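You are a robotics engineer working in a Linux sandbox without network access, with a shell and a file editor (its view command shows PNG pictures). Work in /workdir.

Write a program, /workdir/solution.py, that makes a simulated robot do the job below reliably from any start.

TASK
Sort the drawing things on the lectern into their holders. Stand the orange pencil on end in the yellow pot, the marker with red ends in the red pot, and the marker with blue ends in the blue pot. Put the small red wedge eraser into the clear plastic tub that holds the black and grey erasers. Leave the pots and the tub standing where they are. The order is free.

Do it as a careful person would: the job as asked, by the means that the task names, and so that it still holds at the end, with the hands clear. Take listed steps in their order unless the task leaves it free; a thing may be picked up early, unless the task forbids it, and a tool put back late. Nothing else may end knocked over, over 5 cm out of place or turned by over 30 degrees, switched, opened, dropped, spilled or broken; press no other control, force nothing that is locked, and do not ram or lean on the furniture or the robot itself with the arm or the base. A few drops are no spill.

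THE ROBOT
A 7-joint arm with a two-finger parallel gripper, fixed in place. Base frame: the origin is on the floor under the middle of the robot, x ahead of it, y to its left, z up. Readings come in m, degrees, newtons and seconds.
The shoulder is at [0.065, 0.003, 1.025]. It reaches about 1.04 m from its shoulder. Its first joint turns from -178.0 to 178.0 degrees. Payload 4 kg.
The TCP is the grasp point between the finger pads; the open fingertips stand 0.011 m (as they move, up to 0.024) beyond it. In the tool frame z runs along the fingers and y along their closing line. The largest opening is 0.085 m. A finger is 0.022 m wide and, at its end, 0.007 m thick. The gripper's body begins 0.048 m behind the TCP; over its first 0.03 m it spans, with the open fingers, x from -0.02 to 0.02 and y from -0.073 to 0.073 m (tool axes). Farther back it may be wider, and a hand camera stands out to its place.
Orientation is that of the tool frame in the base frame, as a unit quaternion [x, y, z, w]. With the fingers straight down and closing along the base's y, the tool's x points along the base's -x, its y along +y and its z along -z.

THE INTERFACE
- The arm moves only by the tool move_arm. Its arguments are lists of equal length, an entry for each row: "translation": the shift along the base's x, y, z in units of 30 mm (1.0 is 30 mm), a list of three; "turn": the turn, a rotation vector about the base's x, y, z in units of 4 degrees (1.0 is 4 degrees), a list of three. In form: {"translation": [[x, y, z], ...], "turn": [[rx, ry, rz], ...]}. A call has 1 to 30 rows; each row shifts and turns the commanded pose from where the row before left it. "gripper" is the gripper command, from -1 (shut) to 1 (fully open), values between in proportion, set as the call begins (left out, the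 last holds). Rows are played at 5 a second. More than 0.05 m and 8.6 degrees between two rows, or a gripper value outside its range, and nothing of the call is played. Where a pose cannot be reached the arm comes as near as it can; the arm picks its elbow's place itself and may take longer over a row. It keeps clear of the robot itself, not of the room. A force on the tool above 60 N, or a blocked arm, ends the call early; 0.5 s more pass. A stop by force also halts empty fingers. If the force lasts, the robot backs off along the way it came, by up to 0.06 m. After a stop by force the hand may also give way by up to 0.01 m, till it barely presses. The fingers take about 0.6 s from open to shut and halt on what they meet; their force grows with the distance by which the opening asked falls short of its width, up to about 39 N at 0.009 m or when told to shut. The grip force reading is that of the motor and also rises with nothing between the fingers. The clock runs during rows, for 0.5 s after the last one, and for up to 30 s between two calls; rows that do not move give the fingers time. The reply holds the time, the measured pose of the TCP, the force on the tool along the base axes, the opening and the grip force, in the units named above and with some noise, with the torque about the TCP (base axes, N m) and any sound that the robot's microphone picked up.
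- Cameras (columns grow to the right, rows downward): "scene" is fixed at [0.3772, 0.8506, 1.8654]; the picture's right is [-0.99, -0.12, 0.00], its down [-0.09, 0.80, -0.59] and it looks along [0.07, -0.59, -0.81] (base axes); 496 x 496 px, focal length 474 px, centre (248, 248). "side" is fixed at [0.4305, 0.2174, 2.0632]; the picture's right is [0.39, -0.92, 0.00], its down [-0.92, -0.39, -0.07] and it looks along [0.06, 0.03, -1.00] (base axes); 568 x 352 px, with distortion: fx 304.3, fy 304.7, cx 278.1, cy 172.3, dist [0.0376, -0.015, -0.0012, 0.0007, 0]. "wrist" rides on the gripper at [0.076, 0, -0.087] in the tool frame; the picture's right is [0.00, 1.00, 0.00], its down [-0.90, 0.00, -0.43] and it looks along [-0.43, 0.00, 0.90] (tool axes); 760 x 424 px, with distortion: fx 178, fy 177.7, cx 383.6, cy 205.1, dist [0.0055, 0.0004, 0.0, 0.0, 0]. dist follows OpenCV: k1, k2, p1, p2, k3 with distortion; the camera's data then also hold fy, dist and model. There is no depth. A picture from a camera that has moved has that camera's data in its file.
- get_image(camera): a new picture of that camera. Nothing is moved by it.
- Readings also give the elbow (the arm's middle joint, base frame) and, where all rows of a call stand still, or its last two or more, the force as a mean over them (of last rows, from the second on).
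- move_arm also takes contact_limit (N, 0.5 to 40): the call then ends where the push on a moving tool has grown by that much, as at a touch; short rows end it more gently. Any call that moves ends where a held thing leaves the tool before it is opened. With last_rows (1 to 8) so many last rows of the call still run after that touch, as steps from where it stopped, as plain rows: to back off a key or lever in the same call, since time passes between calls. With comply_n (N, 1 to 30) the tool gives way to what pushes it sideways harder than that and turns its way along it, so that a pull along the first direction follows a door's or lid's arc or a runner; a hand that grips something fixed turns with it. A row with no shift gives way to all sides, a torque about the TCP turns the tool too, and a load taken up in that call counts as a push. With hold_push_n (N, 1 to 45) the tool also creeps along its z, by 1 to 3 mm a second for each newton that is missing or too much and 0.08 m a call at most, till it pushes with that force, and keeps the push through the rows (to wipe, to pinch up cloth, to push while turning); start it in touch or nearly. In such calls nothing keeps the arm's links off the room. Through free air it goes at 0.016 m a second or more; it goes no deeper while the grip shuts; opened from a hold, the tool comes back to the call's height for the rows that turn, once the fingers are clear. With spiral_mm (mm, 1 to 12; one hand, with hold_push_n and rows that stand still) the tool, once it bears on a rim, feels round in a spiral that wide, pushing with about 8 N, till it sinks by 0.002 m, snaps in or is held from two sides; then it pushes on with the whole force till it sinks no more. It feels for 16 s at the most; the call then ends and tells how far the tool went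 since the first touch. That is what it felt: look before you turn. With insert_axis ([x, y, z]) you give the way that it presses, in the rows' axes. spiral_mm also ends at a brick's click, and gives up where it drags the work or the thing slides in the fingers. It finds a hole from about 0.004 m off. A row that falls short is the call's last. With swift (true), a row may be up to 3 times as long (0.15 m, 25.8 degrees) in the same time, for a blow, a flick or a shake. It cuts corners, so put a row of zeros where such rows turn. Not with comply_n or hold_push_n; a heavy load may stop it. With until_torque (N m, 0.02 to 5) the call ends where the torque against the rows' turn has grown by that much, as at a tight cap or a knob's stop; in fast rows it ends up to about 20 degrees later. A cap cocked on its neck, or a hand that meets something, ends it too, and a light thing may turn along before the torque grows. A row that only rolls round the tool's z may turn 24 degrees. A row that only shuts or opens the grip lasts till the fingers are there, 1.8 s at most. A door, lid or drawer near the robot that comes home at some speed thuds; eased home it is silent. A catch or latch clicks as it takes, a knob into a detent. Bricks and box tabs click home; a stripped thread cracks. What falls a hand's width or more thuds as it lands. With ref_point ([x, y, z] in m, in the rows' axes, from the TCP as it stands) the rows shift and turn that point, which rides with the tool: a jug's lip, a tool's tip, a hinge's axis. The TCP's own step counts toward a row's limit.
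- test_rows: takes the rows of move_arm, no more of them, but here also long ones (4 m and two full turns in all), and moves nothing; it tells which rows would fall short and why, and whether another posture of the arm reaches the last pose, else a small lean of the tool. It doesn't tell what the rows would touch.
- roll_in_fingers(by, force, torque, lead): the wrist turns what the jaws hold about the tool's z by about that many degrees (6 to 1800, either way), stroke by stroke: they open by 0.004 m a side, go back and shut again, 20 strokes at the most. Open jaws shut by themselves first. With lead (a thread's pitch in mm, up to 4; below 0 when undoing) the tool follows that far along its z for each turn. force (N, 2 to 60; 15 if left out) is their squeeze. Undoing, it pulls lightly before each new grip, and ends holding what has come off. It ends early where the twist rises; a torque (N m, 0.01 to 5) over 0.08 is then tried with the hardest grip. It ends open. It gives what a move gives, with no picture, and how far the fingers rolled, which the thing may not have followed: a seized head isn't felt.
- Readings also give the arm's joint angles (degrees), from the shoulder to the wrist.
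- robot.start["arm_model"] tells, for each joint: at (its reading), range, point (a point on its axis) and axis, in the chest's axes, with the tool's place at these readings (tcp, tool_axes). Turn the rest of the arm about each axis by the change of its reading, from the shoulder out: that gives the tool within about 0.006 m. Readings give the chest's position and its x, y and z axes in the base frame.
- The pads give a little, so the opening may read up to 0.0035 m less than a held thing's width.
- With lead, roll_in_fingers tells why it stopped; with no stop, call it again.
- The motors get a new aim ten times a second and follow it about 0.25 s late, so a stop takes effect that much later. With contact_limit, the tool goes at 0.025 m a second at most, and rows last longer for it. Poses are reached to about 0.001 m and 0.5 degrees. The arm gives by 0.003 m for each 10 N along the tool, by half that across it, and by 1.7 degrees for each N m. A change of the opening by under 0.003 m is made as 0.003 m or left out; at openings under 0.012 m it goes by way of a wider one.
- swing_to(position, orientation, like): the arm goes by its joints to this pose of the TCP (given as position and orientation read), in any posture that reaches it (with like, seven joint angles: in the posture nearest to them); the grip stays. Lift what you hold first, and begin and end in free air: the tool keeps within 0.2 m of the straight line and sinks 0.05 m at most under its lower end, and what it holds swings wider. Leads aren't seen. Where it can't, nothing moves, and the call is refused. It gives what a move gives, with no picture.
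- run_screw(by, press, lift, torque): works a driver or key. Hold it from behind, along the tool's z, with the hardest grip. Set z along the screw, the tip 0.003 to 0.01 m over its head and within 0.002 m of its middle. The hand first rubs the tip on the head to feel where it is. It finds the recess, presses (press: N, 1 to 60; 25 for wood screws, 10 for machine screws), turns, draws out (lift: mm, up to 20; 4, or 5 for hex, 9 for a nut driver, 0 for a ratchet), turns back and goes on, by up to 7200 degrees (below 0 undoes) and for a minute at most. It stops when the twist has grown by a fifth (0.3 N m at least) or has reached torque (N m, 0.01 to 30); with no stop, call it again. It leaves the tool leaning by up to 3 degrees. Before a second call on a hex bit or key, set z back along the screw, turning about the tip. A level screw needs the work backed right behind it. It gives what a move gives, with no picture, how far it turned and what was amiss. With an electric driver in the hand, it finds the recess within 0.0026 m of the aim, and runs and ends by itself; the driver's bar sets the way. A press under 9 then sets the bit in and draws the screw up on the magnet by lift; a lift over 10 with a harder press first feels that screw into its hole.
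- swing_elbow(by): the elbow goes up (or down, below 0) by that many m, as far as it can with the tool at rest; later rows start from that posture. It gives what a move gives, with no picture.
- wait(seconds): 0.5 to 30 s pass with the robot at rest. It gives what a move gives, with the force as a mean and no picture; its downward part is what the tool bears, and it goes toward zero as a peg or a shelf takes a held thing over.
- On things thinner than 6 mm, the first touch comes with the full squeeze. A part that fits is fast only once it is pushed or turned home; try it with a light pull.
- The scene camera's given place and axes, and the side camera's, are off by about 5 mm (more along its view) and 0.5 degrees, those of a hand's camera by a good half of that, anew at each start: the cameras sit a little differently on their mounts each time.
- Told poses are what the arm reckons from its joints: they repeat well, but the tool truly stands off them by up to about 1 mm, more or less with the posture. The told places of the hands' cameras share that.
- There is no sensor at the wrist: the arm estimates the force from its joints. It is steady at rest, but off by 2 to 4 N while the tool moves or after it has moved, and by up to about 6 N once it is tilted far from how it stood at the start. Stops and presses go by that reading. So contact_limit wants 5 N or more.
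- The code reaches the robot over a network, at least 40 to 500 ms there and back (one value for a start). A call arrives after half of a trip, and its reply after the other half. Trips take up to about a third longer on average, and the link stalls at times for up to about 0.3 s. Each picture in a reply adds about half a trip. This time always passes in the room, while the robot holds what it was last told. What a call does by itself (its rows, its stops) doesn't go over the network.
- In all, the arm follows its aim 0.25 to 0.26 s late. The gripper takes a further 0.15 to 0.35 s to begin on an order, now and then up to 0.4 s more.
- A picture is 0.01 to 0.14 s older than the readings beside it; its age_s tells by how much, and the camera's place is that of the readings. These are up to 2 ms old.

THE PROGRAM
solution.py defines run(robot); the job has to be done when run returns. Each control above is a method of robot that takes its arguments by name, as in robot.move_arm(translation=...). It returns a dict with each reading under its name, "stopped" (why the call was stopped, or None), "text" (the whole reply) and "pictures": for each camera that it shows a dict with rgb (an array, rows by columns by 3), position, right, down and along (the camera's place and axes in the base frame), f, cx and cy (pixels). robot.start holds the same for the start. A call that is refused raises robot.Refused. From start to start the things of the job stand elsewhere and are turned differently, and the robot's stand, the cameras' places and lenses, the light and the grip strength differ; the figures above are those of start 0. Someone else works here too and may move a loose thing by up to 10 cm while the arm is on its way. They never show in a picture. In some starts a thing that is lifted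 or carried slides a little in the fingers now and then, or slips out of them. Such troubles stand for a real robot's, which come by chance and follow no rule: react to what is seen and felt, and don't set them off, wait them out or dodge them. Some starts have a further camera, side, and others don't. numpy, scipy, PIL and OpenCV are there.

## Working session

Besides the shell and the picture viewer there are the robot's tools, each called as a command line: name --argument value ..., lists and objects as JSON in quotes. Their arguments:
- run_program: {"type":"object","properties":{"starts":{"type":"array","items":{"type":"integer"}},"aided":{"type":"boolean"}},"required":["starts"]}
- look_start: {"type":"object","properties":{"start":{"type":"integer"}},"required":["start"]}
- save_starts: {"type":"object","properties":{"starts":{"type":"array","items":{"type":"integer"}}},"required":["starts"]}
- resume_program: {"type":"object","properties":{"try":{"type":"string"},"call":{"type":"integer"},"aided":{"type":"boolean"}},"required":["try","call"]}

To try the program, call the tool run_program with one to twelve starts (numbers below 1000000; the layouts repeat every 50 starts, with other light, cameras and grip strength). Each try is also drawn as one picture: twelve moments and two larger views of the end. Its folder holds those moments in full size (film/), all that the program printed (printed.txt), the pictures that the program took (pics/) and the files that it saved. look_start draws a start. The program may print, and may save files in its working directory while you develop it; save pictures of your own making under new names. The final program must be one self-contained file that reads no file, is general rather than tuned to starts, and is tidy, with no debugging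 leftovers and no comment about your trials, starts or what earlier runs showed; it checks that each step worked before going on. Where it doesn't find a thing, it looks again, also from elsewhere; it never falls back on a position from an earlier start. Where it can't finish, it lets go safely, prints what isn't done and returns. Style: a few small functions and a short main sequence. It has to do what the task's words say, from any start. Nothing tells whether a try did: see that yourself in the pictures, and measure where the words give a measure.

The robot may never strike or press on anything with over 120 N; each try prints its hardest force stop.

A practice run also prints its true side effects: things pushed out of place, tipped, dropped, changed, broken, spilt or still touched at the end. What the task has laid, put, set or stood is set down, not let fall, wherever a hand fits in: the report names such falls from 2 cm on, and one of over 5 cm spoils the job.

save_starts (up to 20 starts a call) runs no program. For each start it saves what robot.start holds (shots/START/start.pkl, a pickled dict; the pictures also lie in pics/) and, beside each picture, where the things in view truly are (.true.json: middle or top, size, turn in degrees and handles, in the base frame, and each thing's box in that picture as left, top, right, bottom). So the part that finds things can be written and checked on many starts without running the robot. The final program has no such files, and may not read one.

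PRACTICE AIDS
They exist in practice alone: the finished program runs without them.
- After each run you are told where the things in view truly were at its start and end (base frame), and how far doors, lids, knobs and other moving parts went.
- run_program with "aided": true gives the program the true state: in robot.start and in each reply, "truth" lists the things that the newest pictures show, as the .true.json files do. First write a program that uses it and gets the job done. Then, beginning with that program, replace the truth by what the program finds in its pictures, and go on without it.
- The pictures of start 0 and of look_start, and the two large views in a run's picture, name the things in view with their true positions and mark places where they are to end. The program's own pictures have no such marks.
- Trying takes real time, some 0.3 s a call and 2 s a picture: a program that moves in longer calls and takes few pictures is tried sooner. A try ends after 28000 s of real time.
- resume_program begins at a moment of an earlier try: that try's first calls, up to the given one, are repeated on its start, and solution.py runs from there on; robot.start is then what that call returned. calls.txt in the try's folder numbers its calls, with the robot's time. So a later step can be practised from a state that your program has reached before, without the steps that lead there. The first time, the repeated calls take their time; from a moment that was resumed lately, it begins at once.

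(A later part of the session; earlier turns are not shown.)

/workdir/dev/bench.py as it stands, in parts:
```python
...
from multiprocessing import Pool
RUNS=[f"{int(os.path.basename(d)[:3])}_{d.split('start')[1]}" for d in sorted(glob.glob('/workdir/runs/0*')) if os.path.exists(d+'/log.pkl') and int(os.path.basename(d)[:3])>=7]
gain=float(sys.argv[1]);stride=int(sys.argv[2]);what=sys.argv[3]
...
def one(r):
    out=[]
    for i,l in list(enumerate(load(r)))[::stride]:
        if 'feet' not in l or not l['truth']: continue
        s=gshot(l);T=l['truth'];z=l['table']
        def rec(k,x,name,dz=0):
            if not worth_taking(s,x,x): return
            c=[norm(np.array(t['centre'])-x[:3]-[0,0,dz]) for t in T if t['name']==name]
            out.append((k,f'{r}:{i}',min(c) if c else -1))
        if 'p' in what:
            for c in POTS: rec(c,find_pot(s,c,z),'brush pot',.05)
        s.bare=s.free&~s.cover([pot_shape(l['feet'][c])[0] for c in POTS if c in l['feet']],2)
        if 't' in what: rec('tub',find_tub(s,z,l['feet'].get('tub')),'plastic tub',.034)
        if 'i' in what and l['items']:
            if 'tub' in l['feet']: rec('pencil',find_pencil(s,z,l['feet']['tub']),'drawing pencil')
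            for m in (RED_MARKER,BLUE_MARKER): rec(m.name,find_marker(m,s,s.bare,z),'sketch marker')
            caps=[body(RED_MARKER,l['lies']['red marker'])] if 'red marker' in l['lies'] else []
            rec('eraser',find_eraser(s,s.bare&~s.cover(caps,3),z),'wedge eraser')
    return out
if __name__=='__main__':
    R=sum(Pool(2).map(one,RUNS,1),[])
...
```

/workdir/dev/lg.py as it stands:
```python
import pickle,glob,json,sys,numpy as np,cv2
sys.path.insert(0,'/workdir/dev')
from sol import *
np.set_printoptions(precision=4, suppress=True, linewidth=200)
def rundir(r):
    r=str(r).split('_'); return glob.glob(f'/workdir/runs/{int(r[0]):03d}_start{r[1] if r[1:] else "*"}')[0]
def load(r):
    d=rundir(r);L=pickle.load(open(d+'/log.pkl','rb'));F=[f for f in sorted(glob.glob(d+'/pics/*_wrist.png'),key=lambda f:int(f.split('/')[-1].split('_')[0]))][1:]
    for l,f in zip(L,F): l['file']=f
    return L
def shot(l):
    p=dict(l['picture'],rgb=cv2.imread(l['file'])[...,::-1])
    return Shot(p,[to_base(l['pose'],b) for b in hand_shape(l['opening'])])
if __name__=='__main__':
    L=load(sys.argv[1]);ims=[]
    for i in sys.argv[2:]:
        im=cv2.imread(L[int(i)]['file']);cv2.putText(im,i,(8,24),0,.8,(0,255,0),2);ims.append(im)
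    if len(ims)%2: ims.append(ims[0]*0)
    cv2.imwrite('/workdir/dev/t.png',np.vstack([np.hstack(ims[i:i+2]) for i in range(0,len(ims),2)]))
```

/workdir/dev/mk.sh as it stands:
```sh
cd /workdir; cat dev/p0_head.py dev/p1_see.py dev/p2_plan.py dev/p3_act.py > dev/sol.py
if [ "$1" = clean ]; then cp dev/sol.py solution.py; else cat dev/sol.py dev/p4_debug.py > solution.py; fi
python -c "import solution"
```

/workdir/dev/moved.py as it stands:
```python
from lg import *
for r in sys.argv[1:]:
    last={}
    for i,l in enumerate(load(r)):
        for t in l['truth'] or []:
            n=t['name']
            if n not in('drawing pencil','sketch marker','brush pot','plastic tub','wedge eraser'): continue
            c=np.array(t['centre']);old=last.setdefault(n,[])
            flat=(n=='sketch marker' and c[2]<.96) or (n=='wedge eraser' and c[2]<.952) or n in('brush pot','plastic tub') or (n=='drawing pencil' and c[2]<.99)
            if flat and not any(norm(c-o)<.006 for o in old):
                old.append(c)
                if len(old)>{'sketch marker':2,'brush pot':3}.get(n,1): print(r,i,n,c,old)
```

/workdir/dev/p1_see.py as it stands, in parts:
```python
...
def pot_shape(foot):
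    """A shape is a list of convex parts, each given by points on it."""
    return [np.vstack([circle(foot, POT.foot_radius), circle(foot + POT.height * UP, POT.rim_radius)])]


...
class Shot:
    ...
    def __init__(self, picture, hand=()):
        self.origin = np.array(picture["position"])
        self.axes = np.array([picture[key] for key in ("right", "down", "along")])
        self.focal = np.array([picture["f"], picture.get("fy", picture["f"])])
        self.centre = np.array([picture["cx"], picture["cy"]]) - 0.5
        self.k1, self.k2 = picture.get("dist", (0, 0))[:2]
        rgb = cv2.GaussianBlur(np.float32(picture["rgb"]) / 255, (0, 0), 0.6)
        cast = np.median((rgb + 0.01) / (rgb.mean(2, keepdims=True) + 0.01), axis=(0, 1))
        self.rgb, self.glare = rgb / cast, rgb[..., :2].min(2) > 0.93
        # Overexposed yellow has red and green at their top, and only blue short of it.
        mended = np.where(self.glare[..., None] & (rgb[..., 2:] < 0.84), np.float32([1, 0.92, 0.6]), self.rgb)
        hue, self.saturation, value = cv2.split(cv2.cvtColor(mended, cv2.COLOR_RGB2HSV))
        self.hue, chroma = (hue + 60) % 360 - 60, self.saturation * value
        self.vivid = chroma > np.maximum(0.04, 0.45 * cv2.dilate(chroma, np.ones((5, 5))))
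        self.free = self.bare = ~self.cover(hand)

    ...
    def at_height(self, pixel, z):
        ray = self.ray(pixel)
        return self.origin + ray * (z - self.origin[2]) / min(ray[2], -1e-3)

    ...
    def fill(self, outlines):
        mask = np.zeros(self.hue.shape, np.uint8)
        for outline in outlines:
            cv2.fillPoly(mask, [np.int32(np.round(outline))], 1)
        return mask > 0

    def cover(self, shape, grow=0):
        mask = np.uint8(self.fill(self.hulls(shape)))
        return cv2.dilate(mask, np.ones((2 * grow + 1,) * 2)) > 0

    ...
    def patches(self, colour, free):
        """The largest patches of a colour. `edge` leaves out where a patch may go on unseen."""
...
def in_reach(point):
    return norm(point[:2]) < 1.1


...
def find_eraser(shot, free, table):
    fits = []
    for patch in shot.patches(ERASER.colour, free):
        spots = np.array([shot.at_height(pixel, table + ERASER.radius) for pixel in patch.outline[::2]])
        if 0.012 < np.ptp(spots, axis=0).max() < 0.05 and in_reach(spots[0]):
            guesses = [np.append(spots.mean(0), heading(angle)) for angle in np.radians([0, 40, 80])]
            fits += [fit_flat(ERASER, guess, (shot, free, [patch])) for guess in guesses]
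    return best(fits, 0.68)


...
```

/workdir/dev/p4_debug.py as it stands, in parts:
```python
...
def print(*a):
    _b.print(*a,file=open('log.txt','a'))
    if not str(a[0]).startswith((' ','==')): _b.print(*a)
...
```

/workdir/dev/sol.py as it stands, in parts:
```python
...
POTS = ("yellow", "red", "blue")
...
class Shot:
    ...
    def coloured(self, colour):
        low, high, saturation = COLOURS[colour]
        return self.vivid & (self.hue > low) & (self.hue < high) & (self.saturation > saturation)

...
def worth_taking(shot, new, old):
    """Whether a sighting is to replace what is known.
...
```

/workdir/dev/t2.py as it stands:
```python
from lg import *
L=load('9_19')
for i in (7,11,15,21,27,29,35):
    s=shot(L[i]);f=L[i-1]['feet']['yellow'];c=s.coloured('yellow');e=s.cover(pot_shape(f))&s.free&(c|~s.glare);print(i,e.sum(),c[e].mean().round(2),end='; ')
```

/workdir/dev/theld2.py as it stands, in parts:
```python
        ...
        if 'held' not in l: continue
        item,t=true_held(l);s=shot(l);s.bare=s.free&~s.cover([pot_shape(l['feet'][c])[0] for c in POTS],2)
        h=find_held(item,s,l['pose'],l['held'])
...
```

```bash
cd /workdir/dev; cat > jumps.py <<'E'
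from lg import *
import re
for r in sys.argv[1:]:
    last={};msg=[]
    L=load(r)
    for i,l in enumerate(L):
        if 'feet' not in l: continue
        for k,v in {**l['feet'],**l['lies']}.items():
            if k in last and norm(v[:2]-last[k][:2])>.02 and abs(v[2]-last[k][2])<.015 and v[2]<1.0: msg.append(f'pic{i} {k} {np.round((v-last[k])[:2]*1000)}')
            last[k]=v
    t=open(rundir(r)+'/log.txt').read()
    sl=[]
    for m in re.finditer(r'held \[(.*?)\] -> (SAME|\[(.*?)\])',t):
        sl.append('S' if m[2]=='SAME' else round(1000*norm(np.fromstring(m[1],sep=' ')[:3]-np.fromstring(m[3],sep=' ')[:3])))
    print(r,len(L),'pics; slides',sl,'; stands',[round(float(x),2) for x in re.findall(r'stands \d+ (\S+)',t)],'; feel',[round(float(x)*1000) for x in re.findall(r'feel_down (\S+)',t)],'refused',t.count('way False'),*msg)
E
python jumps.py 10_2{0,1,2,3,6,7,8,9}; cat ../runs/010_start20/printed.txt; ls ../runs/010_start20
```

```text
10_20 33 pics; slides [2, 2, 1] ; stands [0.94, 0.91, 0.96] ; feel [0, -1, -2, 1, -1, -2, -2, 1] refused 0 pic17 eraser [ 148. -314.]
10_21 33 pics; slides [2, 2, 2] ; stands [0.95, 0.95, 0.96] ; feel [0, 1, -2, 1, -1, 2, -2, 3] refused 0 pic17 eraser [ 176. -355.]
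10_22 29 pics; slides [2, 0, 1] ; stands [0.92, 0.96, 0.97] ; feel [0, 0, -2, 1, -1, 1, -2, 1] refused 0 pic13 eraser [181. -99.]
10_23 29 pics; slides [0, 1, 1] ; stands [0.95, 0.93, 0.93] ; feel [0, -1, 0, 1, -1, 3, -1, -1] refused 0 pic2 eraser [122. -90.] pic8 eraser [-122.   89.] pic13 eraser [ 239. -278.]
10_26 32 pics; slides [1, 4, 0] ; stands [0.93, 0.94, 0.94] ; feel [1, -1, -2, 2, -1, 2, -1, 2] refused 0 pic17 eraser [ 169. -137.]
10_27 33 pics; slides [1, 0, 2] ; stands [0.95, 0.92, 0.97] ; feel [0, 0, -2, 1, -3, 2, 0, 3] refused 0 pic17 eraser [ 172. -119.]
10_28 32 pics; slides ['S', 4, 1] ; stands [0.67, 0.95, 0.97] ; feel [-1, -4, -4, 0, -1, 4, -2, 2] refused 0 pic17 eraser [115.  16.]
10_29 37 pics; slides [2, 1, 1] ; stands [0.93, 0.93, 0.95] ; feel [0, 1, 1, 1, -1, -3, -1, -2] refused 0 pic21 eraser [ 166. -173.]
All four things are in their holders.
calls.txt
film
film.png
log.pkl
log.txt
pics
printed.txt
solution.py
```

```bash
cd /workdir/dev; grep -n "stands\|held" ../runs/010_start28/log.txt | head -3; grep "pic[0-9] " ../runs/010_start23/log.txt | cut -c1-260; cat > t1.py <<'E'
from lg import *
ims=[]
for a in sys.argv[1:]:
    r,i=a.split(':');l=load(r)[int(i)];s=shot(l);im=cv2.imread(l['file']);m=im//3;m[s.coloured('yellow')]=(0,255,255);m[s.coloured('orange')]=(0,128,255);m[s.coloured('red')]=(0,0,255);m[s.coloured('blue')]=(255,0,0)
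    ims.append(np.hstack([im[:330,100:660],m[:330,100:660]]))
cv2.imwrite('t.png',np.vstack(ims))
E
python t1.py 10_28:9 10_28:10 10_23:2
```

```text
22:  held [0.0317 0.     0.0228 0.9063 0.     0.4226] -> SAME err [0.313 0.053 1.16 ]
26:  pic10 stands 24157 0.669785155441487
59:  held [0.0313 0.     0.0516 0.766  0.     0.6428] -> [0.0284 0.     0.0493 0.7652 0.     0.6438] err [0.51  0.248 1.157]
  pic1 z0.9417 red[0.547 0.292 0.942] blu[0.554 0.574 0.942] ERA[0.417 0.331 0.947] RED[0.488 0.223 0.949] BLU[0.428 0.557 0.949]
  pic1 z0.9417 tub[0.658 0.048 0.942] yel[0.427 0.092 0.942] red[0.547 0.293 0.942] PEN[0.658 0.035 0.983] ERA[0.418 0.331 0.947] RED[0.496 0.217 0.949]
  pic2 z0.9417 tub[0.659 0.048 0.942] yel[0.428 0.092 0.942] red[0.547 0.293 0.942] PEN[0.659 0.034 0.983] ERA[0.54  0.241 0.947] RED[0.496 0.217 0.949]
  pic3 z0.9417 tub[0.657 0.045 0.942] yel[0.427 0.089 0.942] PEN[0.658 0.031 0.983]
  pic4 z0.9417 tub[0.657 0.044 0.942] PEN[0.659 0.032 0.983]
  pic5 z0.9417 yel[0.431 0.088 0.942] red[0.549 0.287 0.942]
  pic6 stands 23603 0.9478456128458247
  pic7 z0.9417 yel[0.431 0.088 0.942] PEN*[0.435 0.067 1.021]
  pic8 z0.9417 tub[0.659 0.048 0.942] red[0.547 0.293 0.942] ERA[0.418 0.33  0.947] RED[0.496 0.219 0.949]
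  pic9 z0.9417 red[0.545 0.291 0.942] ERA[0.415 0.329 0.947]
```

View /workdir/dev/t.png

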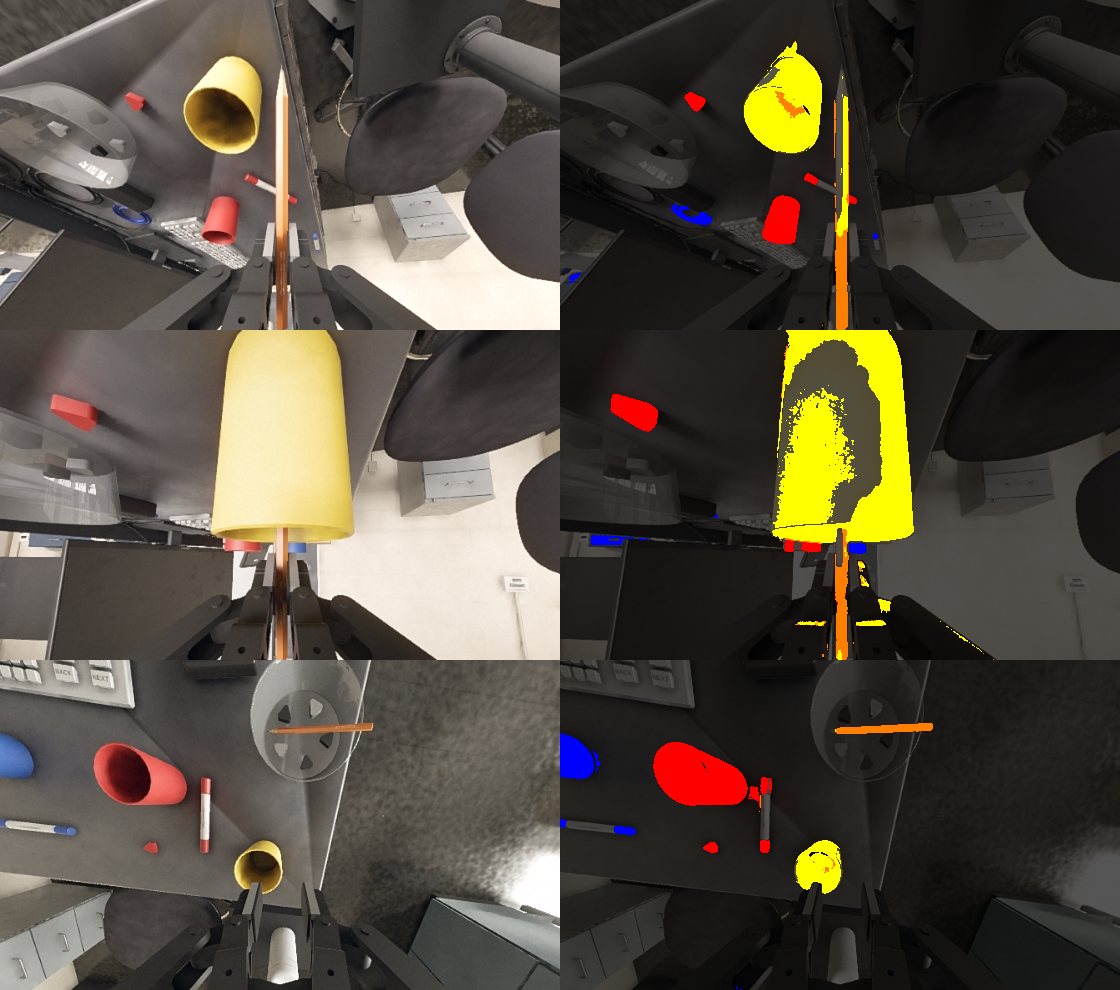

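```bash
cd /workdir/dev; python - <<'E'
s=open('p1_see.py').read()
old=s[s.index("        self.rgb, self.glare ="):s.index("        hue, self.saturation, value")]
new='''        self.rgb, self.glare = rgb / cast, rgb[..., :2].min(2) > 0.85
        # Overexposed yellow has red and green near their top, and only blue short of it.
        washed = self.glare & (rgb[..., 1] - rgb[..., 2] > 0.15)
        mended = np.where(washed[..., None], np.float32([1, 0.92, 0.6]), self.rgb)
'''
s=s.replace(old,new)
open('p1_see.py','w').write(s)
E
sh mk.sh; cat > t4.py <<'E'
from lg import *
import os
from multiprocessing import Pool
RUNS=[f"{int(os.path.basename(d)[:3])}_{d.split('start')[1]}" for d in sorted(glob.glob('/workdir/runs/00[789]*')) if os.path.exists(d+'/log.pkl')]
def one(r):
    out=[]
    for i,l in list(enumerate(load(r))):
        if 'feet' not in l or not l['truth'] or not l['items']: continue
        s=shot(l);z=l['table'];s.bare=s.free&~s.cover([pot_shape(l['feet'][c])[0] for c in POTS if c in l['feet']],2)
        for p in s.patches('red',s.bare):
            x=s.at_height(p.middle,z+.0055)
            spots=np.array([s.at_height(px,z+.0055) for px in p.outline[::2]])
            if not(0.012<np.ptp(spots,axis=0).max()<.05 and worth_taking(s,x,x)): continue
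            d=lambda n:min([norm((np.array(t['centre'])-x)[:2]) for t in l['truth'] if t['name']==n]+[1])
            k='era' if d('wedge eraser')<.02 else 'cap' if d('sketch marker')<.12 else 'other'
            m=s.fill([p.outline]);rgb=s.rgb[m];ch=np.median(np.ptp(rgb,axis=1))
            out.append((k,f'{r}:{i}',ch,np.median(s.saturation[m]),ch/np.median(s.rgb.mean(2))))
    return out
if __name__=='__main__':
    R=sum(Pool(2).map(one,RUNS,1),[])
    for k in('era','cap','other'):
        a=np.array([r[2:] for r in R if r[0]==k]);print(k,len(a));print(np.percentile(a,[0,1,5,25,50,75,95,100],axis=0).T.round(2))
    print(sorted([(round(float(r[2]),2),r[1]) for r in R if r[0]=='era'])[:12])
E
OMP_NUM_THREADS=1 python t4.py;  python t2.py; OMP_NUM_THREADS=1 python bench.py 1 2 p
```

```text
era 356
[[0.18 0.21 0.24 0.29 0.34 0.37 0.42 0.52]
 [0.35 0.38 0.46 0.53 0.56 0.59 0.64 0.67]
 [0.6  0.72 0.81 0.94 1.05 1.15 1.35 1.53]]
cap 514
[[0.07 0.08 0.26 0.31 0.34 0.37 0.41 0.48]
 [0.31 0.32 0.46 0.52 0.55 0.59 0.62 0.67]
 [0.22 0.23 0.8  0.96 1.09 1.22 1.44 1.68]]
other 36
[[0.07 0.07 0.08 0.1  0.28 0.35 0.44 0.52]
 [0.31 0.31 0.31 0.34 0.43 0.56 0.61 0.64]
 [0.23 0.23 0.23 0.34 0.95 1.15 1.29 1.55]]
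[(0.18, '8_7:18'), (0.21, '7_5:16'), (0.21, '7_5:29'), (0.21, '8_7:21'), (0.21, '9_24:16'), (0.21, '9_24:20'), (0.22, '8_9:27'), (0.22, '9_14:19'), (0.22, '9_16:14'), (0.23, '7_0:22'), (0.23, '7_5:20'), (0.23, '8_10:16')]
7 20750 0.95; 11 22571 0.89; 15 19838 0.88; 21 20980 0.95; 27 24757 0.92; 29 23963 0.96; 35 21591 0.95; blue         n=143 med=4.1 n19=6 bad
red          n=241 med=3.5 n19=21 bad
yellow       n=159 med=3.8 n19=19 bad
```

```bash
cd /workdir/dev; python - <<'E'
s=open('p1_see.py').read()
s=s.replace("""        self.hue, chroma = (hue + 60) % 360 - 60, self.saturation * value
        self.vivid = chroma > np.maximum(0.04, 0.45 * cv2.dilate(chroma, np.ones((5, 5))))""","""        self.hue, self.chroma = (hue + 60) % 360 - 60, self.saturation * value
        self.vivid = self.chroma > np.maximum(0.04, 0.45 * cv2.dilate(self.chroma, np.ones((5, 5))))""")
s=s.replace("""        if 0.012 < np.ptp(spots, axis=0).max() < 0.05 and in_reach(spots[0]):
""","""        reflection = np.median(shot.chroma[shot.fill([patch.outline])]) < 0.13
        if 0.012 < np.ptp(spots, axis=0).max() < 0.05 and in_reach(spots[0]) and not reflection:
""")
open('p1_see.py','w').write(s)
E
sh mk.sh; OMP_NUM_THREADS=1 python bench.py 1 2 i;  OMP_NUM_THREADS=1 python bench.py 0.7 2 i
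```

```text
blue marker  n=63 med=2.9 n19=3 bad
eraser       n=177 med=5.4 n19=11 bad 7_5:26=376 8_10:32=108 8_10:74=110 8_8:2=219
pencil       n=59 med=4.0 n19=8 bad 8_10:14=158 8_10:20=148 8_10:52=149 9_14:14=133 9_17:18=143 9_19:42=179 9_19:50=128
red marker   n=94 med=3.6 n19=6 bad
blue marker  n=63 med=2.9 n19=3 bad
eraser       n=178 med=5.4 n19=11 bad 7_5:26=376 8_10:32=108 8_10:74=110 8_8:2=219
pencil       n=58 med=4.0 n19=8 bad 8_10:20=148 8_10:52=149 9_14:14=133 9_17:18=143 9_19:42=179 9_19:50=128
red marker   n=94 med=3.6 n19=6 bad
```

run_program --starts '[1051,20205,333310,4411,57018,761219,8825,90002]' --aided true

```text
start 1051: the program ran to its end; ended at 213 s after 132 calls; force stops 0; side effects: none; picture: runs/011_start1051/film.png
truly, at the start (base frame, m): drawing pencil middle [0.66, 0.031, 0.987], turned 90.0 degrees; brush pot middle [0.436, 0.075, 0.995], turned 61.0 degrees; sketch marker middle [0.366, 0.327, 0.952], turned -6.0 degrees; brush pot middle [0.483, 0.198, 0.995], turned 152.0 degrees; sketch marker middle [0.535, 0.653, 0.952], turned 28.0 degrees; brush pot middle [0.563, 0.533, 0.995], turned -155.0 degrees; wedge eraser middle [0.569, 0.297, 0.95], turned 9.0 degrees; plastic tub middle [0.66, 0.045, 0.979], turned -90.0 degrees
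truly, at the end (base frame, m): drawing pencil middle [0.45, 0.064, 1.022], turned 123.0 degrees; brush pot middle [0.436, 0.075, 0.995], turned 61.0 degrees; sketch marker middle [0.499, 0.184, 1.02], turned 137.0 degrees; brush pot middle [0.483, 0.198, 0.995], turned 152.0 degrees; sketch marker middle [0.571, 0.551, 1.02], turned -106.0 degrees; brush pot middle [0.563, 0.533, 0.995], turned -155.0 degrees; wedge eraser middle [0.663, 0.047, 0.954], turned -45.0 degrees; plastic tub middle [0.66, 0.045, 0.979], turned -90.0 degrees; wedge eraser middle [0.636, 0.078, 0.954], turned -144.0 degrees; wedge eraser middle [0.621, 0.032, 0.954], turned -72.0 degrees; wedge eraser middle [0.685, 0.079, 0.954], turned 144.0 degrees; power adapter middle [0.75, 0.19, 0.961], turned -80.0 degrees; wedge eraser middle [0.66, 0.003, 0.954], turned 0.0 degrees; keyboard next key middle [0.688, 0.372, 0.964], slid to -0.0 (shut 0.0, open 0.002); wedge eraser middle [0.7, 0.032, 0.954], turned 72.0 degrees; keyboard plot key middle [0.713, 0.373, 0.964], slid to -0.0 (shut 0.0, open 0.002)
truly, parts that move: keyboard next key slides from 0 (shut) to 2 (open) mm: -0 at the start, -0 to -0 on the way, -0 at the end; keyboard back key slides from 0 (shut) to 2 (open) mm: -0 at the start, -0 to -0 on the way, -0 at the end; keyboard plot key slides from 0 (shut) to 2 (open) mm: -0 at the start, -0 to -0 on the way, -0 at the end; keyboard print key slides from 0 (shut) to 2 (open) mm: -0 at the start, -0 to -0 on the way, -0 at the end; keyboard tray slides from 0 (shut) to 300 (open) mm: 0 at the start, 0 to 0 on the way, 0 at the end; control panel camera button slides from 0 (shut) to 2 (open) mm: -0 at the start, -0 to -0 on the way, -0 at the end; control panel document button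 slides from 0 (shut) to 2 (open) mm: -0 at the start, -0 to -0 on the way, -0 at the end; control panel computer button slides from 0 (shut) to 2 (open) mm: -0 at the start, -0 to -0 on the way, -0 at the end
All four things are in their holders.

start 20205: the program ran to its end; ended at 233 s after 133 calls; force stops 0; side effects: none; picture: runs/011_start20205/film.png
truly, at the start (base frame, m): drawing pencil middle [0.66, 0.031, 0.987], turned 90.0 degrees; brush pot middle [0.442, 0.063, 0.995], turned -48.0 degrees; sketch marker middle [0.379, 0.228, 0.952], turned -105.0 degrees; brush pot middle [0.48, 0.346, 0.995], turned 67.0 degrees; sketch marker middle [0.498, 0.621, 0.952], turned -56.0 degrees; brush pot middle [0.52, 0.458, 0.995], turned -95.0 degrees; wedge eraser middle [0.475, 0.193, 0.95], turned -111.0 degrees; plastic tub middle [0.66, 0.045, 0.979], turned -90.0 degrees
truly, at the end (base frame, m): drawing pencil middle [0.441, 0.047, 1.022], turned 95.0 degrees; brush pot middle [0.442, 0.063, 0.995], turned -48.0 degrees; sketch marker middle [0.495, 0.342, 1.021], turned -165.0 degrees; brush pot middle [0.48, 0.346, 0.995], turned 67.0 degrees; sketch marker middle [0.54, 0.45, 1.02], turned -27.0 degrees; brush pot middle [0.52, 0.458, 0.995], turned -95.0 degrees; wedge eraser middle [0.667, 0.045, 0.954], turned -75.0 degrees; plastic tub middle [0.66, 0.045, 0.979], turned -90.0 degrees; wedge eraser middle [0.636, 0.078, 0.954], turned -144.0 degrees; wedge eraser middle [0.62, 0.032, 0.954], turned -72.0 degrees; wedge eraser middle [0.684, 0.079, 0.954], turned 144.0 degrees; wedge eraser middle [0.66, 0.003, 0.954], turned 0.0 degrees; power adapter middle [0.75, 0.19, 0.961], turned -80.0 degrees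; wedge eraser middle [0.7, 0.032, 0.954], turned 72.0 degrees; keyboard next key middle [0.688, 0.372, 0.964], slid to -0.0 (shut 0.0, open 0.002); keyboard plot key middle [0.713, 0.373, 0.964], slid to -0.0 (shut 0.0, open 0.002)
truly, parts that move: keyboard next key slides from 0 (shut) to 2 (open) mm: -0 at the start, -0 to -0 on the way, -0 at the end; keyboard back key slides from 0 (shut) to 2 (open) mm: -0 at the start, -0 to -0 on the way, -0 at the end; keyboard plot key slides from 0 (shut) to 2 (open) mm: -0 at the start, -0 to -0 on the way, -0 at the end; keyboard print key slides from 0 (shut) to 2 (open) mm: -0 at the start, -0 to -0 on the way, -0 at the end; control panel camera button slides from 0 (shut) to 2 (open) mm: -0 at the start, -0 to -0 on the way, -0 at the end; monitor screen turns from -15 (shut) to 5 (open) degrees: 0.1 at the start, 0.1 to 0.1 on the way, 0.1 at the end; control panel document button slides from 0 (shut) to 2 (open) mm: -0 at the start, -0 to -0 on the way, -0 at the end
All four things are in their holders.

start 333310: the program ran to its end; ended at 229 s after 127 calls; force stops 0; side effects: none; picture: runs/011_start333310/film.png
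truly, at the start (base frame, m): drawing pencil middle [0.66, 0.031, 0.987], turned 90.0 degrees; brush pot middle [0.48, 0.039, 0.995], turned -70.0 degrees; sketch marker middle [0.423, 0.241, 0.952], turned 88.0 degrees; brush pot middle [0.549, 0.268, 0.995], turned -33.0 degrees; sketch marker middle [0.492, 0.471, 0.952], turned -172.0 degrees; brush pot middle [0.536, 0.6, 0.995], turned 53.0 degrees; wedge eraser middle [0.487, 0.161, 0.95], turned 9.0 degrees; plastic tub middle [0.66, 0.045, 0.979], turned -90.0 degrees; wedge eraser middle [0.62, 0.032, 0.954], turned -72.0 degrees; wedge eraser middle [0.636, 0.079, 0.954], turned -144.0 degrees; wedge eraser middle [0.66, 0.003, 0.954], turned 0.0 degrees; wedge eraser middle [0.684, 0.079, 0.954], turned 144.0 degrees; wedge eraser middle [0.7, 0.032, 0.954], turned 72.0 degrees
truly, at the end (base frame, m): drawing pencil middle [0.487, 0.023, 1.022], turned 104.0 degrees; brush pot middle [0.48, 0.039, 0.995], turned -70.0 degrees; sketch marker middle [0.566, 0.256, 1.02], turned 138.0 degrees; brush pot middle [0.549, 0.268, 0.995], turned -33.0 degrees; sketch marker middle [0.539, 0.62, 1.02], turned 76.0 degrees; brush pot middle [0.536, 0.6, 0.995], turned 53.0 degrees; wedge eraser middle [0.667, 0.045, 0.954], turned -75.0 degrees; plastic tub middle [0.661, 0.044, 0.979], turned -90.0 degrees; wedge eraser middle [0.636, 0.078, 0.954], turned -144.0 degrees; wedge eraser middle [0.621, 0.032, 0.954], turned -72.0 degrees; keyboard next key middle [0.688, 0.372, 0.964], slid to -0.0 (shut 0.0, open 0.002); wedge eraser middle [0.685, 0.078, 0.954], turned 144.0 degrees; power adapter middle [0.75, 0.19, 0.961], turned -80.0 degrees; keyboard plot key middle [0.713, 0.373, 0.964], slid to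 -0.0 (shut 0.0, open 0.002); keyboard back key middle [0.688, 0.427, 0.964], slid to -0.0 (shut 0.0, open 0.002); wedge eraser middle [0.661, 0.003, 0.954], turned 0.0 degrees
truly, parts that move: keyboard next key slides from 0 (shut) to 2 (open) mm: -0 at the start, -0 to -0 on the way, -0 at the end; keyboard back key slides from 0 (shut) to 2 (open) mm: -0 at the start, -0 to -0 on the way, -0 at the end; keyboard plot key slides from 0 (shut) to 2 (open) mm: -0 at the start, -0 to -0 on the way, -0 at the end; keyboard print key slides from 0 (shut) to 2 (open) mm: -0 at the start, -0 to -0 on the way, -0 at the end; keyboard tray slides from 0 (shut) to 300 (open) mm: 0 at the start, 0 to 0 on the way, 0 at the end; monitor screen turns from -15 (shut) to 5 (open) degrees: 0.1 at the start, 0.1 to 0.1 on the way, 0.1 at the end; control panel camera button slides from 0 (shut) to 2 (open) mm: -0 at the start, -0 to -0 on the way, -0 at the end; control panel document button slides from 0 (shut) to 2 (open) mm: -0 at the start, -0 to -0 on the way, -0 at the end
All four things are in their holders.

start 4411: the program ran to its end; ended at 222 s after 128 calls; force stops 0; side effects: none; picture: runs/011_start4411/film.png
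truly, at the start (base frame, m): drawing pencil middle [0.71, 0.031, 0.987], turned 90.0 degrees; brush pot middle [0.437, 0.03, 0.995], turned 76.0 degrees; sketch marker middle [0.445, 0.222, 0.952], turned 112.0 degrees; brush pot middle [0.55, 0.29, 0.995], turned -90.0 degrees; sketch marker middle [0.43, 0.689, 0.952], turned 72.0 degrees; brush pot middle [0.533, 0.618, 0.995], turned -133.0 degrees; wedge eraser middle [0.591, 0.358, 0.95], turned -122.0 degrees; plastic tub middle [0.71, 0.045, 0.979], turned -90.0 degrees; wedge eraser middle [0.67, 0.032, 0.954], turned -72.0 degrees; wedge eraser middle [0.686, 0.079, 0.954], turned -144.0 degrees
truly, at the end (base frame, m): drawing pencil middle [0.441, 0.013, 1.022], turned 120.0 degrees; brush pot middle [0.437, 0.03, 0.995], turned 76.0 degrees; sketch marker middle [0.553, 0.293, 1.021], turned 90.0 degrees; brush pot middle [0.55, 0.29, 0.995], turned -90.0 degrees; sketch marker middle [0.538, 0.638, 1.02], turned -99.0 degrees; brush pot middle [0.533, 0.618, 0.995], turned -133.0 degrees; wedge eraser middle [0.71, 0.046, 0.954], turned -150.0 degrees; plastic tub middle [0.71, 0.045, 0.979], turned -90.0 degrees; keyboard back key middle [0.737, 0.427, 0.964], slid to -0.0 (shut 0.0, open 0.002); keyboard next key middle [0.738, 0.372, 0.964], slid to -0.0 (shut 0.0, open 0.002); keyboard print key middle [0.762, 0.428, 0.964], slid to -0.0 (shut 0.0, open 0.002); keyboard plot key middle [0.763, 0.373, 0.964], slid to -0.0 (shut 0.0, open 0.002)
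truly, parts that move: keyboard next key slides from 0 (shut) to 2 (open) mm: -0 at the start, -0 to -0 on the way, -0 at the end; keyboard back key slides from 0 (shut) to 2 (open) mm: -0 at the start, -0 to -0 on the way, -0 at the end; keyboard plot key slides from 0 (shut) to 2 (open) mm: -0 at the start, -0 to -0 on the way, -0 at the end; keyboard print key slides from 0 (shut) to 2 (open) mm: -0 at the start, -0 to -0 on the way, -0 at the end; control panel camera button slides from 0 (shut) to 2 (open) mm: -0 at the start, -0 to -0 on the way, -0 at the end; monitor screen turns from -15 (shut) to 5 (open) degrees: 0.1 at the start, 0.1 to 0.1 on the way, 0.1 at the end; control panel document button slides from 0 (shut) to 2 (open) mm: -0 at the start, -0 to -0 on the way, -0 at the end; control panel computer button slides from 0 (shut) to 2 (open) mm: -0 at the start, -0 to -0 on the way, -0 at the end
All four things are in their holders.

start 57018: the program ran to its end; ended at 241 s after 129 calls; force stops 0; side effects: none; picture: runs/011_start57018/film.png
truly, at the start (base frame, m): drawing pencil middle [0.66, 0.081, 0.987], turned 90.0 degrees; brush pot middle [0.432, 0.115, 0.995], turned 76.0 degrees; sketch marker middle [0.333, 0.439, 0.952], turned 71.0 degrees; brush pot middle [0.46, 0.293, 0.995], turned -22.0 degrees; sketch marker middle [0.459, 0.613, 0.952], turned 5.0 degrees; brush pot middle [0.544, 0.731, 0.995], turned -112.0 degrees; wedge eraser middle [0.336, 0.297, 0.95], turned 21.0 degrees; plastic tub middle [0.66, 0.095, 0.979], turned -90.0 degrees
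truly, at the end (base frame, m): drawing pencil middle [0.42, 0.126, 1.022], turned -47.0 degrees; brush pot middle [0.432, 0.115, 0.995], turned 76.0 degrees; sketch marker middle [0.479, 0.285, 1.02], turned 158.0 degrees; brush pot middle [0.46, 0.293, 0.995], turned -22.0 degrees; sketch marker middle [0.539, 0.712, 1.02], turned 70.0 degrees; brush pot middle [0.544, 0.731, 0.995], turned -112.0 degrees; wedge eraser middle [0.659, 0.095, 0.954], turned -74.0 degrees; plastic tub middle [0.66, 0.095, 0.979], turned -90.0 degrees; keyboard back key middle [0.688, 0.477, 0.964], slid to -0.0 (shut 0.0, open 0.002); keyboard next key middle [0.689, 0.422, 0.964], slid to -0.0 (shut 0.0, open 0.002); keyboard print key middle [0.713, 0.478, 0.964], slid to -0.0 (shut 0.0, open 0.002); keyboard plot key middle [0.713, 0.423, 0.964], slid to -0.0 (shut 0.0, open 0.002)
truly, parts that move: keyboard next key slides from 0 (shut) to 2 (open) mm: -0 at the start, -0 to -0 on the way, -0 at the end; keyboard back key slides from 0 (shut) to 2 (open) mm: -0 at the start, -0 to -0 on the way, -0 at the end; keyboard plot key slides from 0 (shut) to 2 (open) mm: -0 at the start, -0 to -0 on the way, -0 at the end; keyboard print key slides from 0 (shut) to 2 (open) mm: -0 at the start, -0 to -0 on the way, -0 at the end; keyboard tray slides from 0 (shut) to 300 (open) mm: 0 at the start, 0 to 0 on the way, 0 at the end; control panel camera button slides from 0 (shut) to 2 (open) mm: -0 at the start, -0 to -0 on the way, -0 at the end; control panel document button slides from 0 (shut) to 2 (open) mm: -0 at the start, -0 to -0 on the way, -0 at the end; monitor screen turns from -15 (shut) to 5 (open) degrees: 0.1 at the start, 0.1 to 0.1 on the way, 0.1 at the end
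All four things are in their holders.

start 761219: the program ran to its end; ended at 252 s after 139 calls; force stops 0; side effects: none; picture: runs/011_start761219/film.png
truly, at the start (base frame, m): drawing pencil middle [0.66, 0.031, 0.987], turned 90.0 degrees; brush pot middle [0.472, 0.157, 0.995], turned 16.0 degrees; sketch marker middle [0.343, 0.273, 0.952], turned 113.0 degrees; brush pot middle [0.495, 0.3, 0.995], turned -127.0 degrees; sketch marker middle [0.419, 0.517, 0.952], turned 114.0 degrees; brush pot middle [0.528, 0.506, 0.995], turned -155.0 degrees; wedge eraser middle [0.551, 0.015, 0.95], turned -85.0 degrees; plastic tub middle [0.66, 0.045, 0.979], turned -90.0 degrees; wedge eraser middle [0.62, 0.032, 0.954], turned -72.0 degrees; wedge eraser middle [0.636, 0.079, 0.954], turned -144.0 degrees; wedge eraser middle [0.66, 0.003, 0.954], turned 0.0 degrees; wedge eraser middle [0.684, 0.079, 0.954], turned 144.0 degrees; wedge eraser middle [0.7, 0.032, 0.954], turned 72.0 degrees
truly, at the end (base frame, m): drawing pencil middle [0.472, 0.173, 1.021], turned -91.0 degrees; brush pot middle [0.472, 0.157, 0.995], turned 16.0 degrees; sketch marker middle [0.514, 0.289, 1.021], turned -28.0 degrees; brush pot middle [0.495, 0.3, 0.995], turned -127.0 degrees; sketch marker middle [0.549, 0.501, 1.02], turned -9.0 degrees; brush pot middle [0.528, 0.506, 0.995], turned -155.0 degrees; wedge eraser middle [0.664, 0.045, 0.954], turned -75.0 degrees; plastic tub middle [0.66, 0.045, 0.979], turned -90.0 degrees; wedge eraser middle [0.636, 0.079, 0.954], turned -144.0 degrees; wedge eraser middle [0.621, 0.032, 0.954], turned -72.0 degrees; wedge eraser middle [0.685, 0.079, 0.954], turned 144.0 degrees; wedge eraser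 middle [0.66, 0.003, 0.954], turned 0.0 degrees; wedge eraser middle [0.7, 0.032, 0.954], turned 72.0 degrees; power adapter middle [0.75, 0.19, 0.961], turned -80.0 degrees; keyboard next key middle [0.688, 0.372, 0.964], slid to -0.0 (shut 0.0, open 0.002)
truly, parts that move: keyboard next key slides from 0 (shut) to 2 (open) mm: -0 at the start, -0 to -0 on the way, -0 at the end; keyboard back key slides from 0 (shut) to 2 (open) mm: -0 at the start, -0 to -0 on the way, -0 at the end; keyboard plot key slides from 0 (shut) to 2 (open) mm: -0 at the start, -0 to -0 on the way, -0 at the end; keyboard print key slides from 0 (shut) to 2 (open) mm: -0 at the start, -0 to -0 on the way, -0 at the end; monitor screen turns from -15 (shut) to 5 (open) degrees: 0.1 at the start, 0.1 to 0.1 on the way, 0.1 at the end
All four things are in their holders.

start 8825: the program ran to its end; ended at 215 s after 122 calls; force stops 0; side effects: none; picture: runs/011_start8825/film.png
truly, at the start (base frame, m): drawing pencil middle [0.56, -0.515, 0.987], turned 45.0 degrees; brush pot middle [0.39, -0.356, 0.995], turned -6.0 degrees; sketch marker middle [0.492, -0.168, 0.952], turned 62.0 degrees; brush pot middle [0.558, -0.265, 0.995], turned -49.0 degrees; sketch marker middle [0.892, 0.036, 0.952], turned -2.0 degrees; brush pot middle [0.821, -0.09, 0.995], turned 45.0 degrees; wedge eraser middle [0.663, -0.178, 0.95], turned -63.0 degrees; plastic tub middle [0.569, -0.505, 0.979], turned -135.0 degrees
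truly, at the end (base frame, m): drawing pencil middle [0.383, -0.371, 1.022], turned 59.0 degrees; brush pot middle [0.39, -0.356, 0.995], turned -6.0 degrees; sketch marker middle [0.579, -0.265, 1.021], turned 0.0 degrees; brush pot middle [0.558, -0.265, 0.995], turned -49.0 degrees; sketch marker middle [0.842, -0.084, 1.021], turned -167.0 degrees; brush pot middle [0.821, -0.09, 0.995], turned 45.0 degrees; wedge eraser middle [0.573, -0.506, 0.954], turned -88.0 degrees; plastic tub middle [0.57, -0.506, 0.979], turned -135.0 degrees; wedge eraser middle [0.576, -0.465, 0.954], turned 171.0 degrees; wedge eraser middle [0.532, -0.487, 0.954], turned -117.0 degrees; wedge eraser middle [0.611, -0.499, 0.954], turned 99.0 degrees; wedge eraser middle [0.54, -0.535, 0.954], turned -45.0 degrees; wedge eraser middle [0.588, -0.543, 0.954], turned 27.0 degrees; power adapter middle [0.735, -0.467, 0.961], turned -125.0 degrees; keyboard next key middle [0.821, -0.294, 0.964], slid to -0.0 (shut 0.0, open 0.002); keyboard plot key middle [0.839, -0.311, 0.964], slid to -0.0 (shut 0.0, open 0.002)
truly, parts that move: keyboard next key slides from 0 (shut) to 2 (open) mm: -0 at the start, -0 to -0 on the way, -0 at the end; keyboard plot key slides from 0 (shut) to 2 (open) mm: -0 at the start, -0 to -0 on the way, -0 at the end; keyboard back key slides from 0 (shut) to 2 (open) mm: -0 at the start, -0 to -0 on the way, -0 at the end; keyboard print key slides from 0 (shut) to 2 (open) mm: -0 at the start, -0 to -0 on the way, -0 at the end; control panel camera button slides from 0 (shut) to 2 (open) mm: -0 at the start, -0 to -0 on the way, -0 at the end; control panel document button slides from 0 (shut) to 2 (open) mm: -0 at the start, -0 to -0 on the way, -0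 at the end; monitor screen turns from -15 (shut) to 5 (open) degrees: 0.1 at the start, 0.1 to 0.1 on the way, 0.1 at the end
All four things are in their holders.

start 90002: the program ran to its end; ended at 255 s after 121 calls; force stops 0; side effects: none; picture: runs/011_start90002/film.png
truly, at the start (base frame, m): drawing pencil middle [0.71, 0.031, 0.987], turned 90.0 degrees; brush pot middle [0.472, 0.091, 0.995], turned 170.0 degrees; sketch marker middle [0.413, 0.291, 0.952], turned -119.0 degrees; brush pot middle [0.521, 0.209, 0.995], turned -101.0 degrees; sketch marker middle [0.596, 0.657, 0.952], turned -19.0 degrees; brush pot middle [0.525, 0.561, 0.995], turned -21.0 degrees; wedge eraser middle [0.566, 0.321, 0.95], turned 134.0 degrees; plastic tub middle [0.71, 0.045, 0.979], turned -90.0 degrees
truly, at the end (base frame, m): drawing pencil middle [0.481, 0.077, 1.022], turned 115.0 degrees; brush pot middle [0.472, 0.091, 0.995], turned 170.0 degrees; sketch marker middle [0.529, 0.205, 1.021], turned 135.0 degrees; brush pot middle [0.521, 0.209, 0.995], turned -101.0 degrees; sketch marker middle [0.53, 0.582, 1.02], turned -103.0 degrees; brush pot middle [0.525, 0.561, 0.995], turned -21.0 degrees; wedge eraser middle [0.709, 0.042, 0.954], turned 134.0 degrees; plastic tub middle [0.71, 0.045, 0.979], turned -90.0 degrees; wedge eraser middle [0.686, 0.078, 0.954], turned -144.0 degrees; wedge eraser middle [0.671, 0.032, 0.954], turned -72.0 degrees; wedge eraser middle [0.735, 0.078, 0.954], turned 144.0 degrees; wedge eraser middle [0.71, 0.003, 0.954], turned 0.0 degrees; keyboard next key middle [0.738, 0.372, 0.964], slid to -0.0 (shut 0.0, open 0.002); wedge eraser middle [0.75, 0.032, 0.954], turned 72.0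 degrees; power adapter middle [0.8, 0.19, 0.961], turned -80.0 degrees; keyboard plot key middle [0.763, 0.373, 0.964], slid to -0.0 (shut 0.0, open 0.002)
truly, parts that move: keyboard next key slides from 0 (shut) to 2 (open) mm: -0 at the start, -0 to -0 on the way, -0 at the end; keyboard back key slides from 0 (shut) to 2 (open) mm: -0 at the start, -0 to -0 on the way, -0 at the end; keyboard plot key slides from 0 (shut) to 2 (open) mm: -0 at the start, -0 to -0 on the way, -0 at the end; keyboard print key slides from 0 (shut) to 2 (open) mm: -0 at the start, -0 to -0 on the way, -0 at the end; control panel camera button slides from 0 (shut) to 2 (open) mm: -0 at the start, -0 to -0 on the way, -0 at the end; control panel document button slides from 0 (shut) to 2 (open) mm: -0 at the start, -0 to -0 on the way, -0 at the end; control panel computer button slides from 0 (shut) to 2 (open) mm: -0 at the start, -0 to -0 on the way, -0 at the end; monitor screen turns from -15 (shut) to 5 (open) degrees: 0.1 at the start, 0.1 to 0.1 on the way, 0.1 at the end
All four things are in their holders.
```

```bash
cd /workdir/dev; R="11_1051 11_20205 11_333310 11_4411 11_57018 11_761219 11_8825 11_90002"; python moved.py $R; python jumps.py $R | cut -c1-220; sed -i "s/for c in POTS\],2)/for c in POTS if c in l['feet']],2)/" theld2.py; python theld2.py $R | awk -F'|' '{print substr($1,1,18) $3}' | paste - - -
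```

```text
11_1051 33 pics; slides [3, 1, 2] ; stands [0.96, 0.95, 0.94] ; feel [0, 0, -4, 2, -1, 0, -2, -2] refused 0 pic16 eraser [  92. -251.]
11_20205 34 pics; slides [2, 1, 3] ; stands [0.96, 0.94, 0.95] ; feel [0, 0, -4, 1, -1, 1, -1, -2] refused 0 pic20 eraser [ 193. -150.]
11_333310 32 pics; slides [0, 0, 1] ; stands [0.95, 0.92, 0.93] ; feel [-1, -3, 1, 1, -2, -2, -1, -2] refused 0 pic15 eraser [ 179. -118.]
11_4411 32 pics; slides [2, 0, 1] ; stands [0.96, 0.96, 0.96] ; feel [0, -3, -5, 3, -1, 0, -2, -3] refused 0 pic17 eraser [ 120. -313.]
11_57018 33 pics; slides [1, 2, 3] ; stands [0.92, 0.96, 0.97] ; feel [-1, -5, -7, 0, -1, -3, -1, -1] refused 0 pic18 eraser [ 321. -200.]
11_761219 35 pics; slides ['S', 1, 4] ; stands [0.95, 0.95, 0.92] ; feel [0, -1, -3, 0, -1, 1, -2, 1] refused 0 pic2 eraser [ 236. -308.] pic20 eraser [114.  31.]
11_8825 30 pics; slides [0, 3, 1] ; stands [0.95, 0.98, 0.99] ; feel [0, -5, -6, 1, -1, 0, -1, 1] refused 0 pic15 eraser [ -91. -327.]
11_90002 30 pics; slides [3, 3, 1] ; stands [0.93, 0.93, 0.97] ; feel [-1, -2, -4, 0, 0, -5, -3, 1] refused 0 pic16 eraser [ 143. -280.]
11_1051 8 pen plan foot err plan [-1  0  1] fit [-1  0 -2] 	11_1051 20 red pla foot err plan [-1  0  0] fit [-1  0  0] 	11_1051 26 blu pla foot err plan [-1  0  0] fit [-1  0  2] 
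11_20205 12 pen pl foot err plan [-1  0 -1] fit [-1  0 -3] 	11_20205 24 red pl foot err plan [-14   1  -1] fit [-14   1  -2] 	11_20205 30 blu pl foot err plan [ 1  3 -1] fit [1 3 2] 
11_333310 7 pen pl foot err plan [3 0 4] fit [3 0 4] 	11_333310 19 red p foot err plan [0 1 2] fit [0 1 2] 	11_333310 25 blu p foot err plan [0 1 2] fit [0 1 1] 
11_4411 9 pen plan foot err plan [-5  0  1] fit [-5  0 -1] 	11_4411 21 red pla foot err plan [-5  0  0] fit [-5  0 -1] 	11_4411 27 blu pla foot err plan [ 0 -2  1] fit [ 0 -2  2] 
11_57018 10 pen pl foot err plan [-4  0  0] fit [-4  0 -1] 	11_57018 22 red pl foot err plan [2 1 0] fit [1 1 2] 	11_57018 28 blu pl foot err plan [ 0 -3 -3] fit [ 0 -3  1] 
11_761219 9 pen pl foot err plan [ 1  0 -1] fit [ 1  0 -1] same	11_761219 24 red p foot err plan [0 2 0] fit [0 2 0] 	11_761219 30 blu p foot err plan [1 0 3] fit [1 0 0] 
11_8825 7 pen plan foot err plan [-3  0  1] fit [-3  0  1] 	11_8825 19 red pla foot err plan [ 3  0 -3] fit [3 0 0] 	11_8825 26 blu pla foot err plan [ 2  0 -2] fit [ 2  0 -1] 
11_90002 8 pen pla foot err plan [-3  0  2] fit [-3  0 -1] 	11_90002 20 red pl foot err plan [-9  0  1] fit [-9  0  4] 	11_90002 26 blu pl foot err plan [-4 -2 -1] fit [-4 -2  0] 
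```

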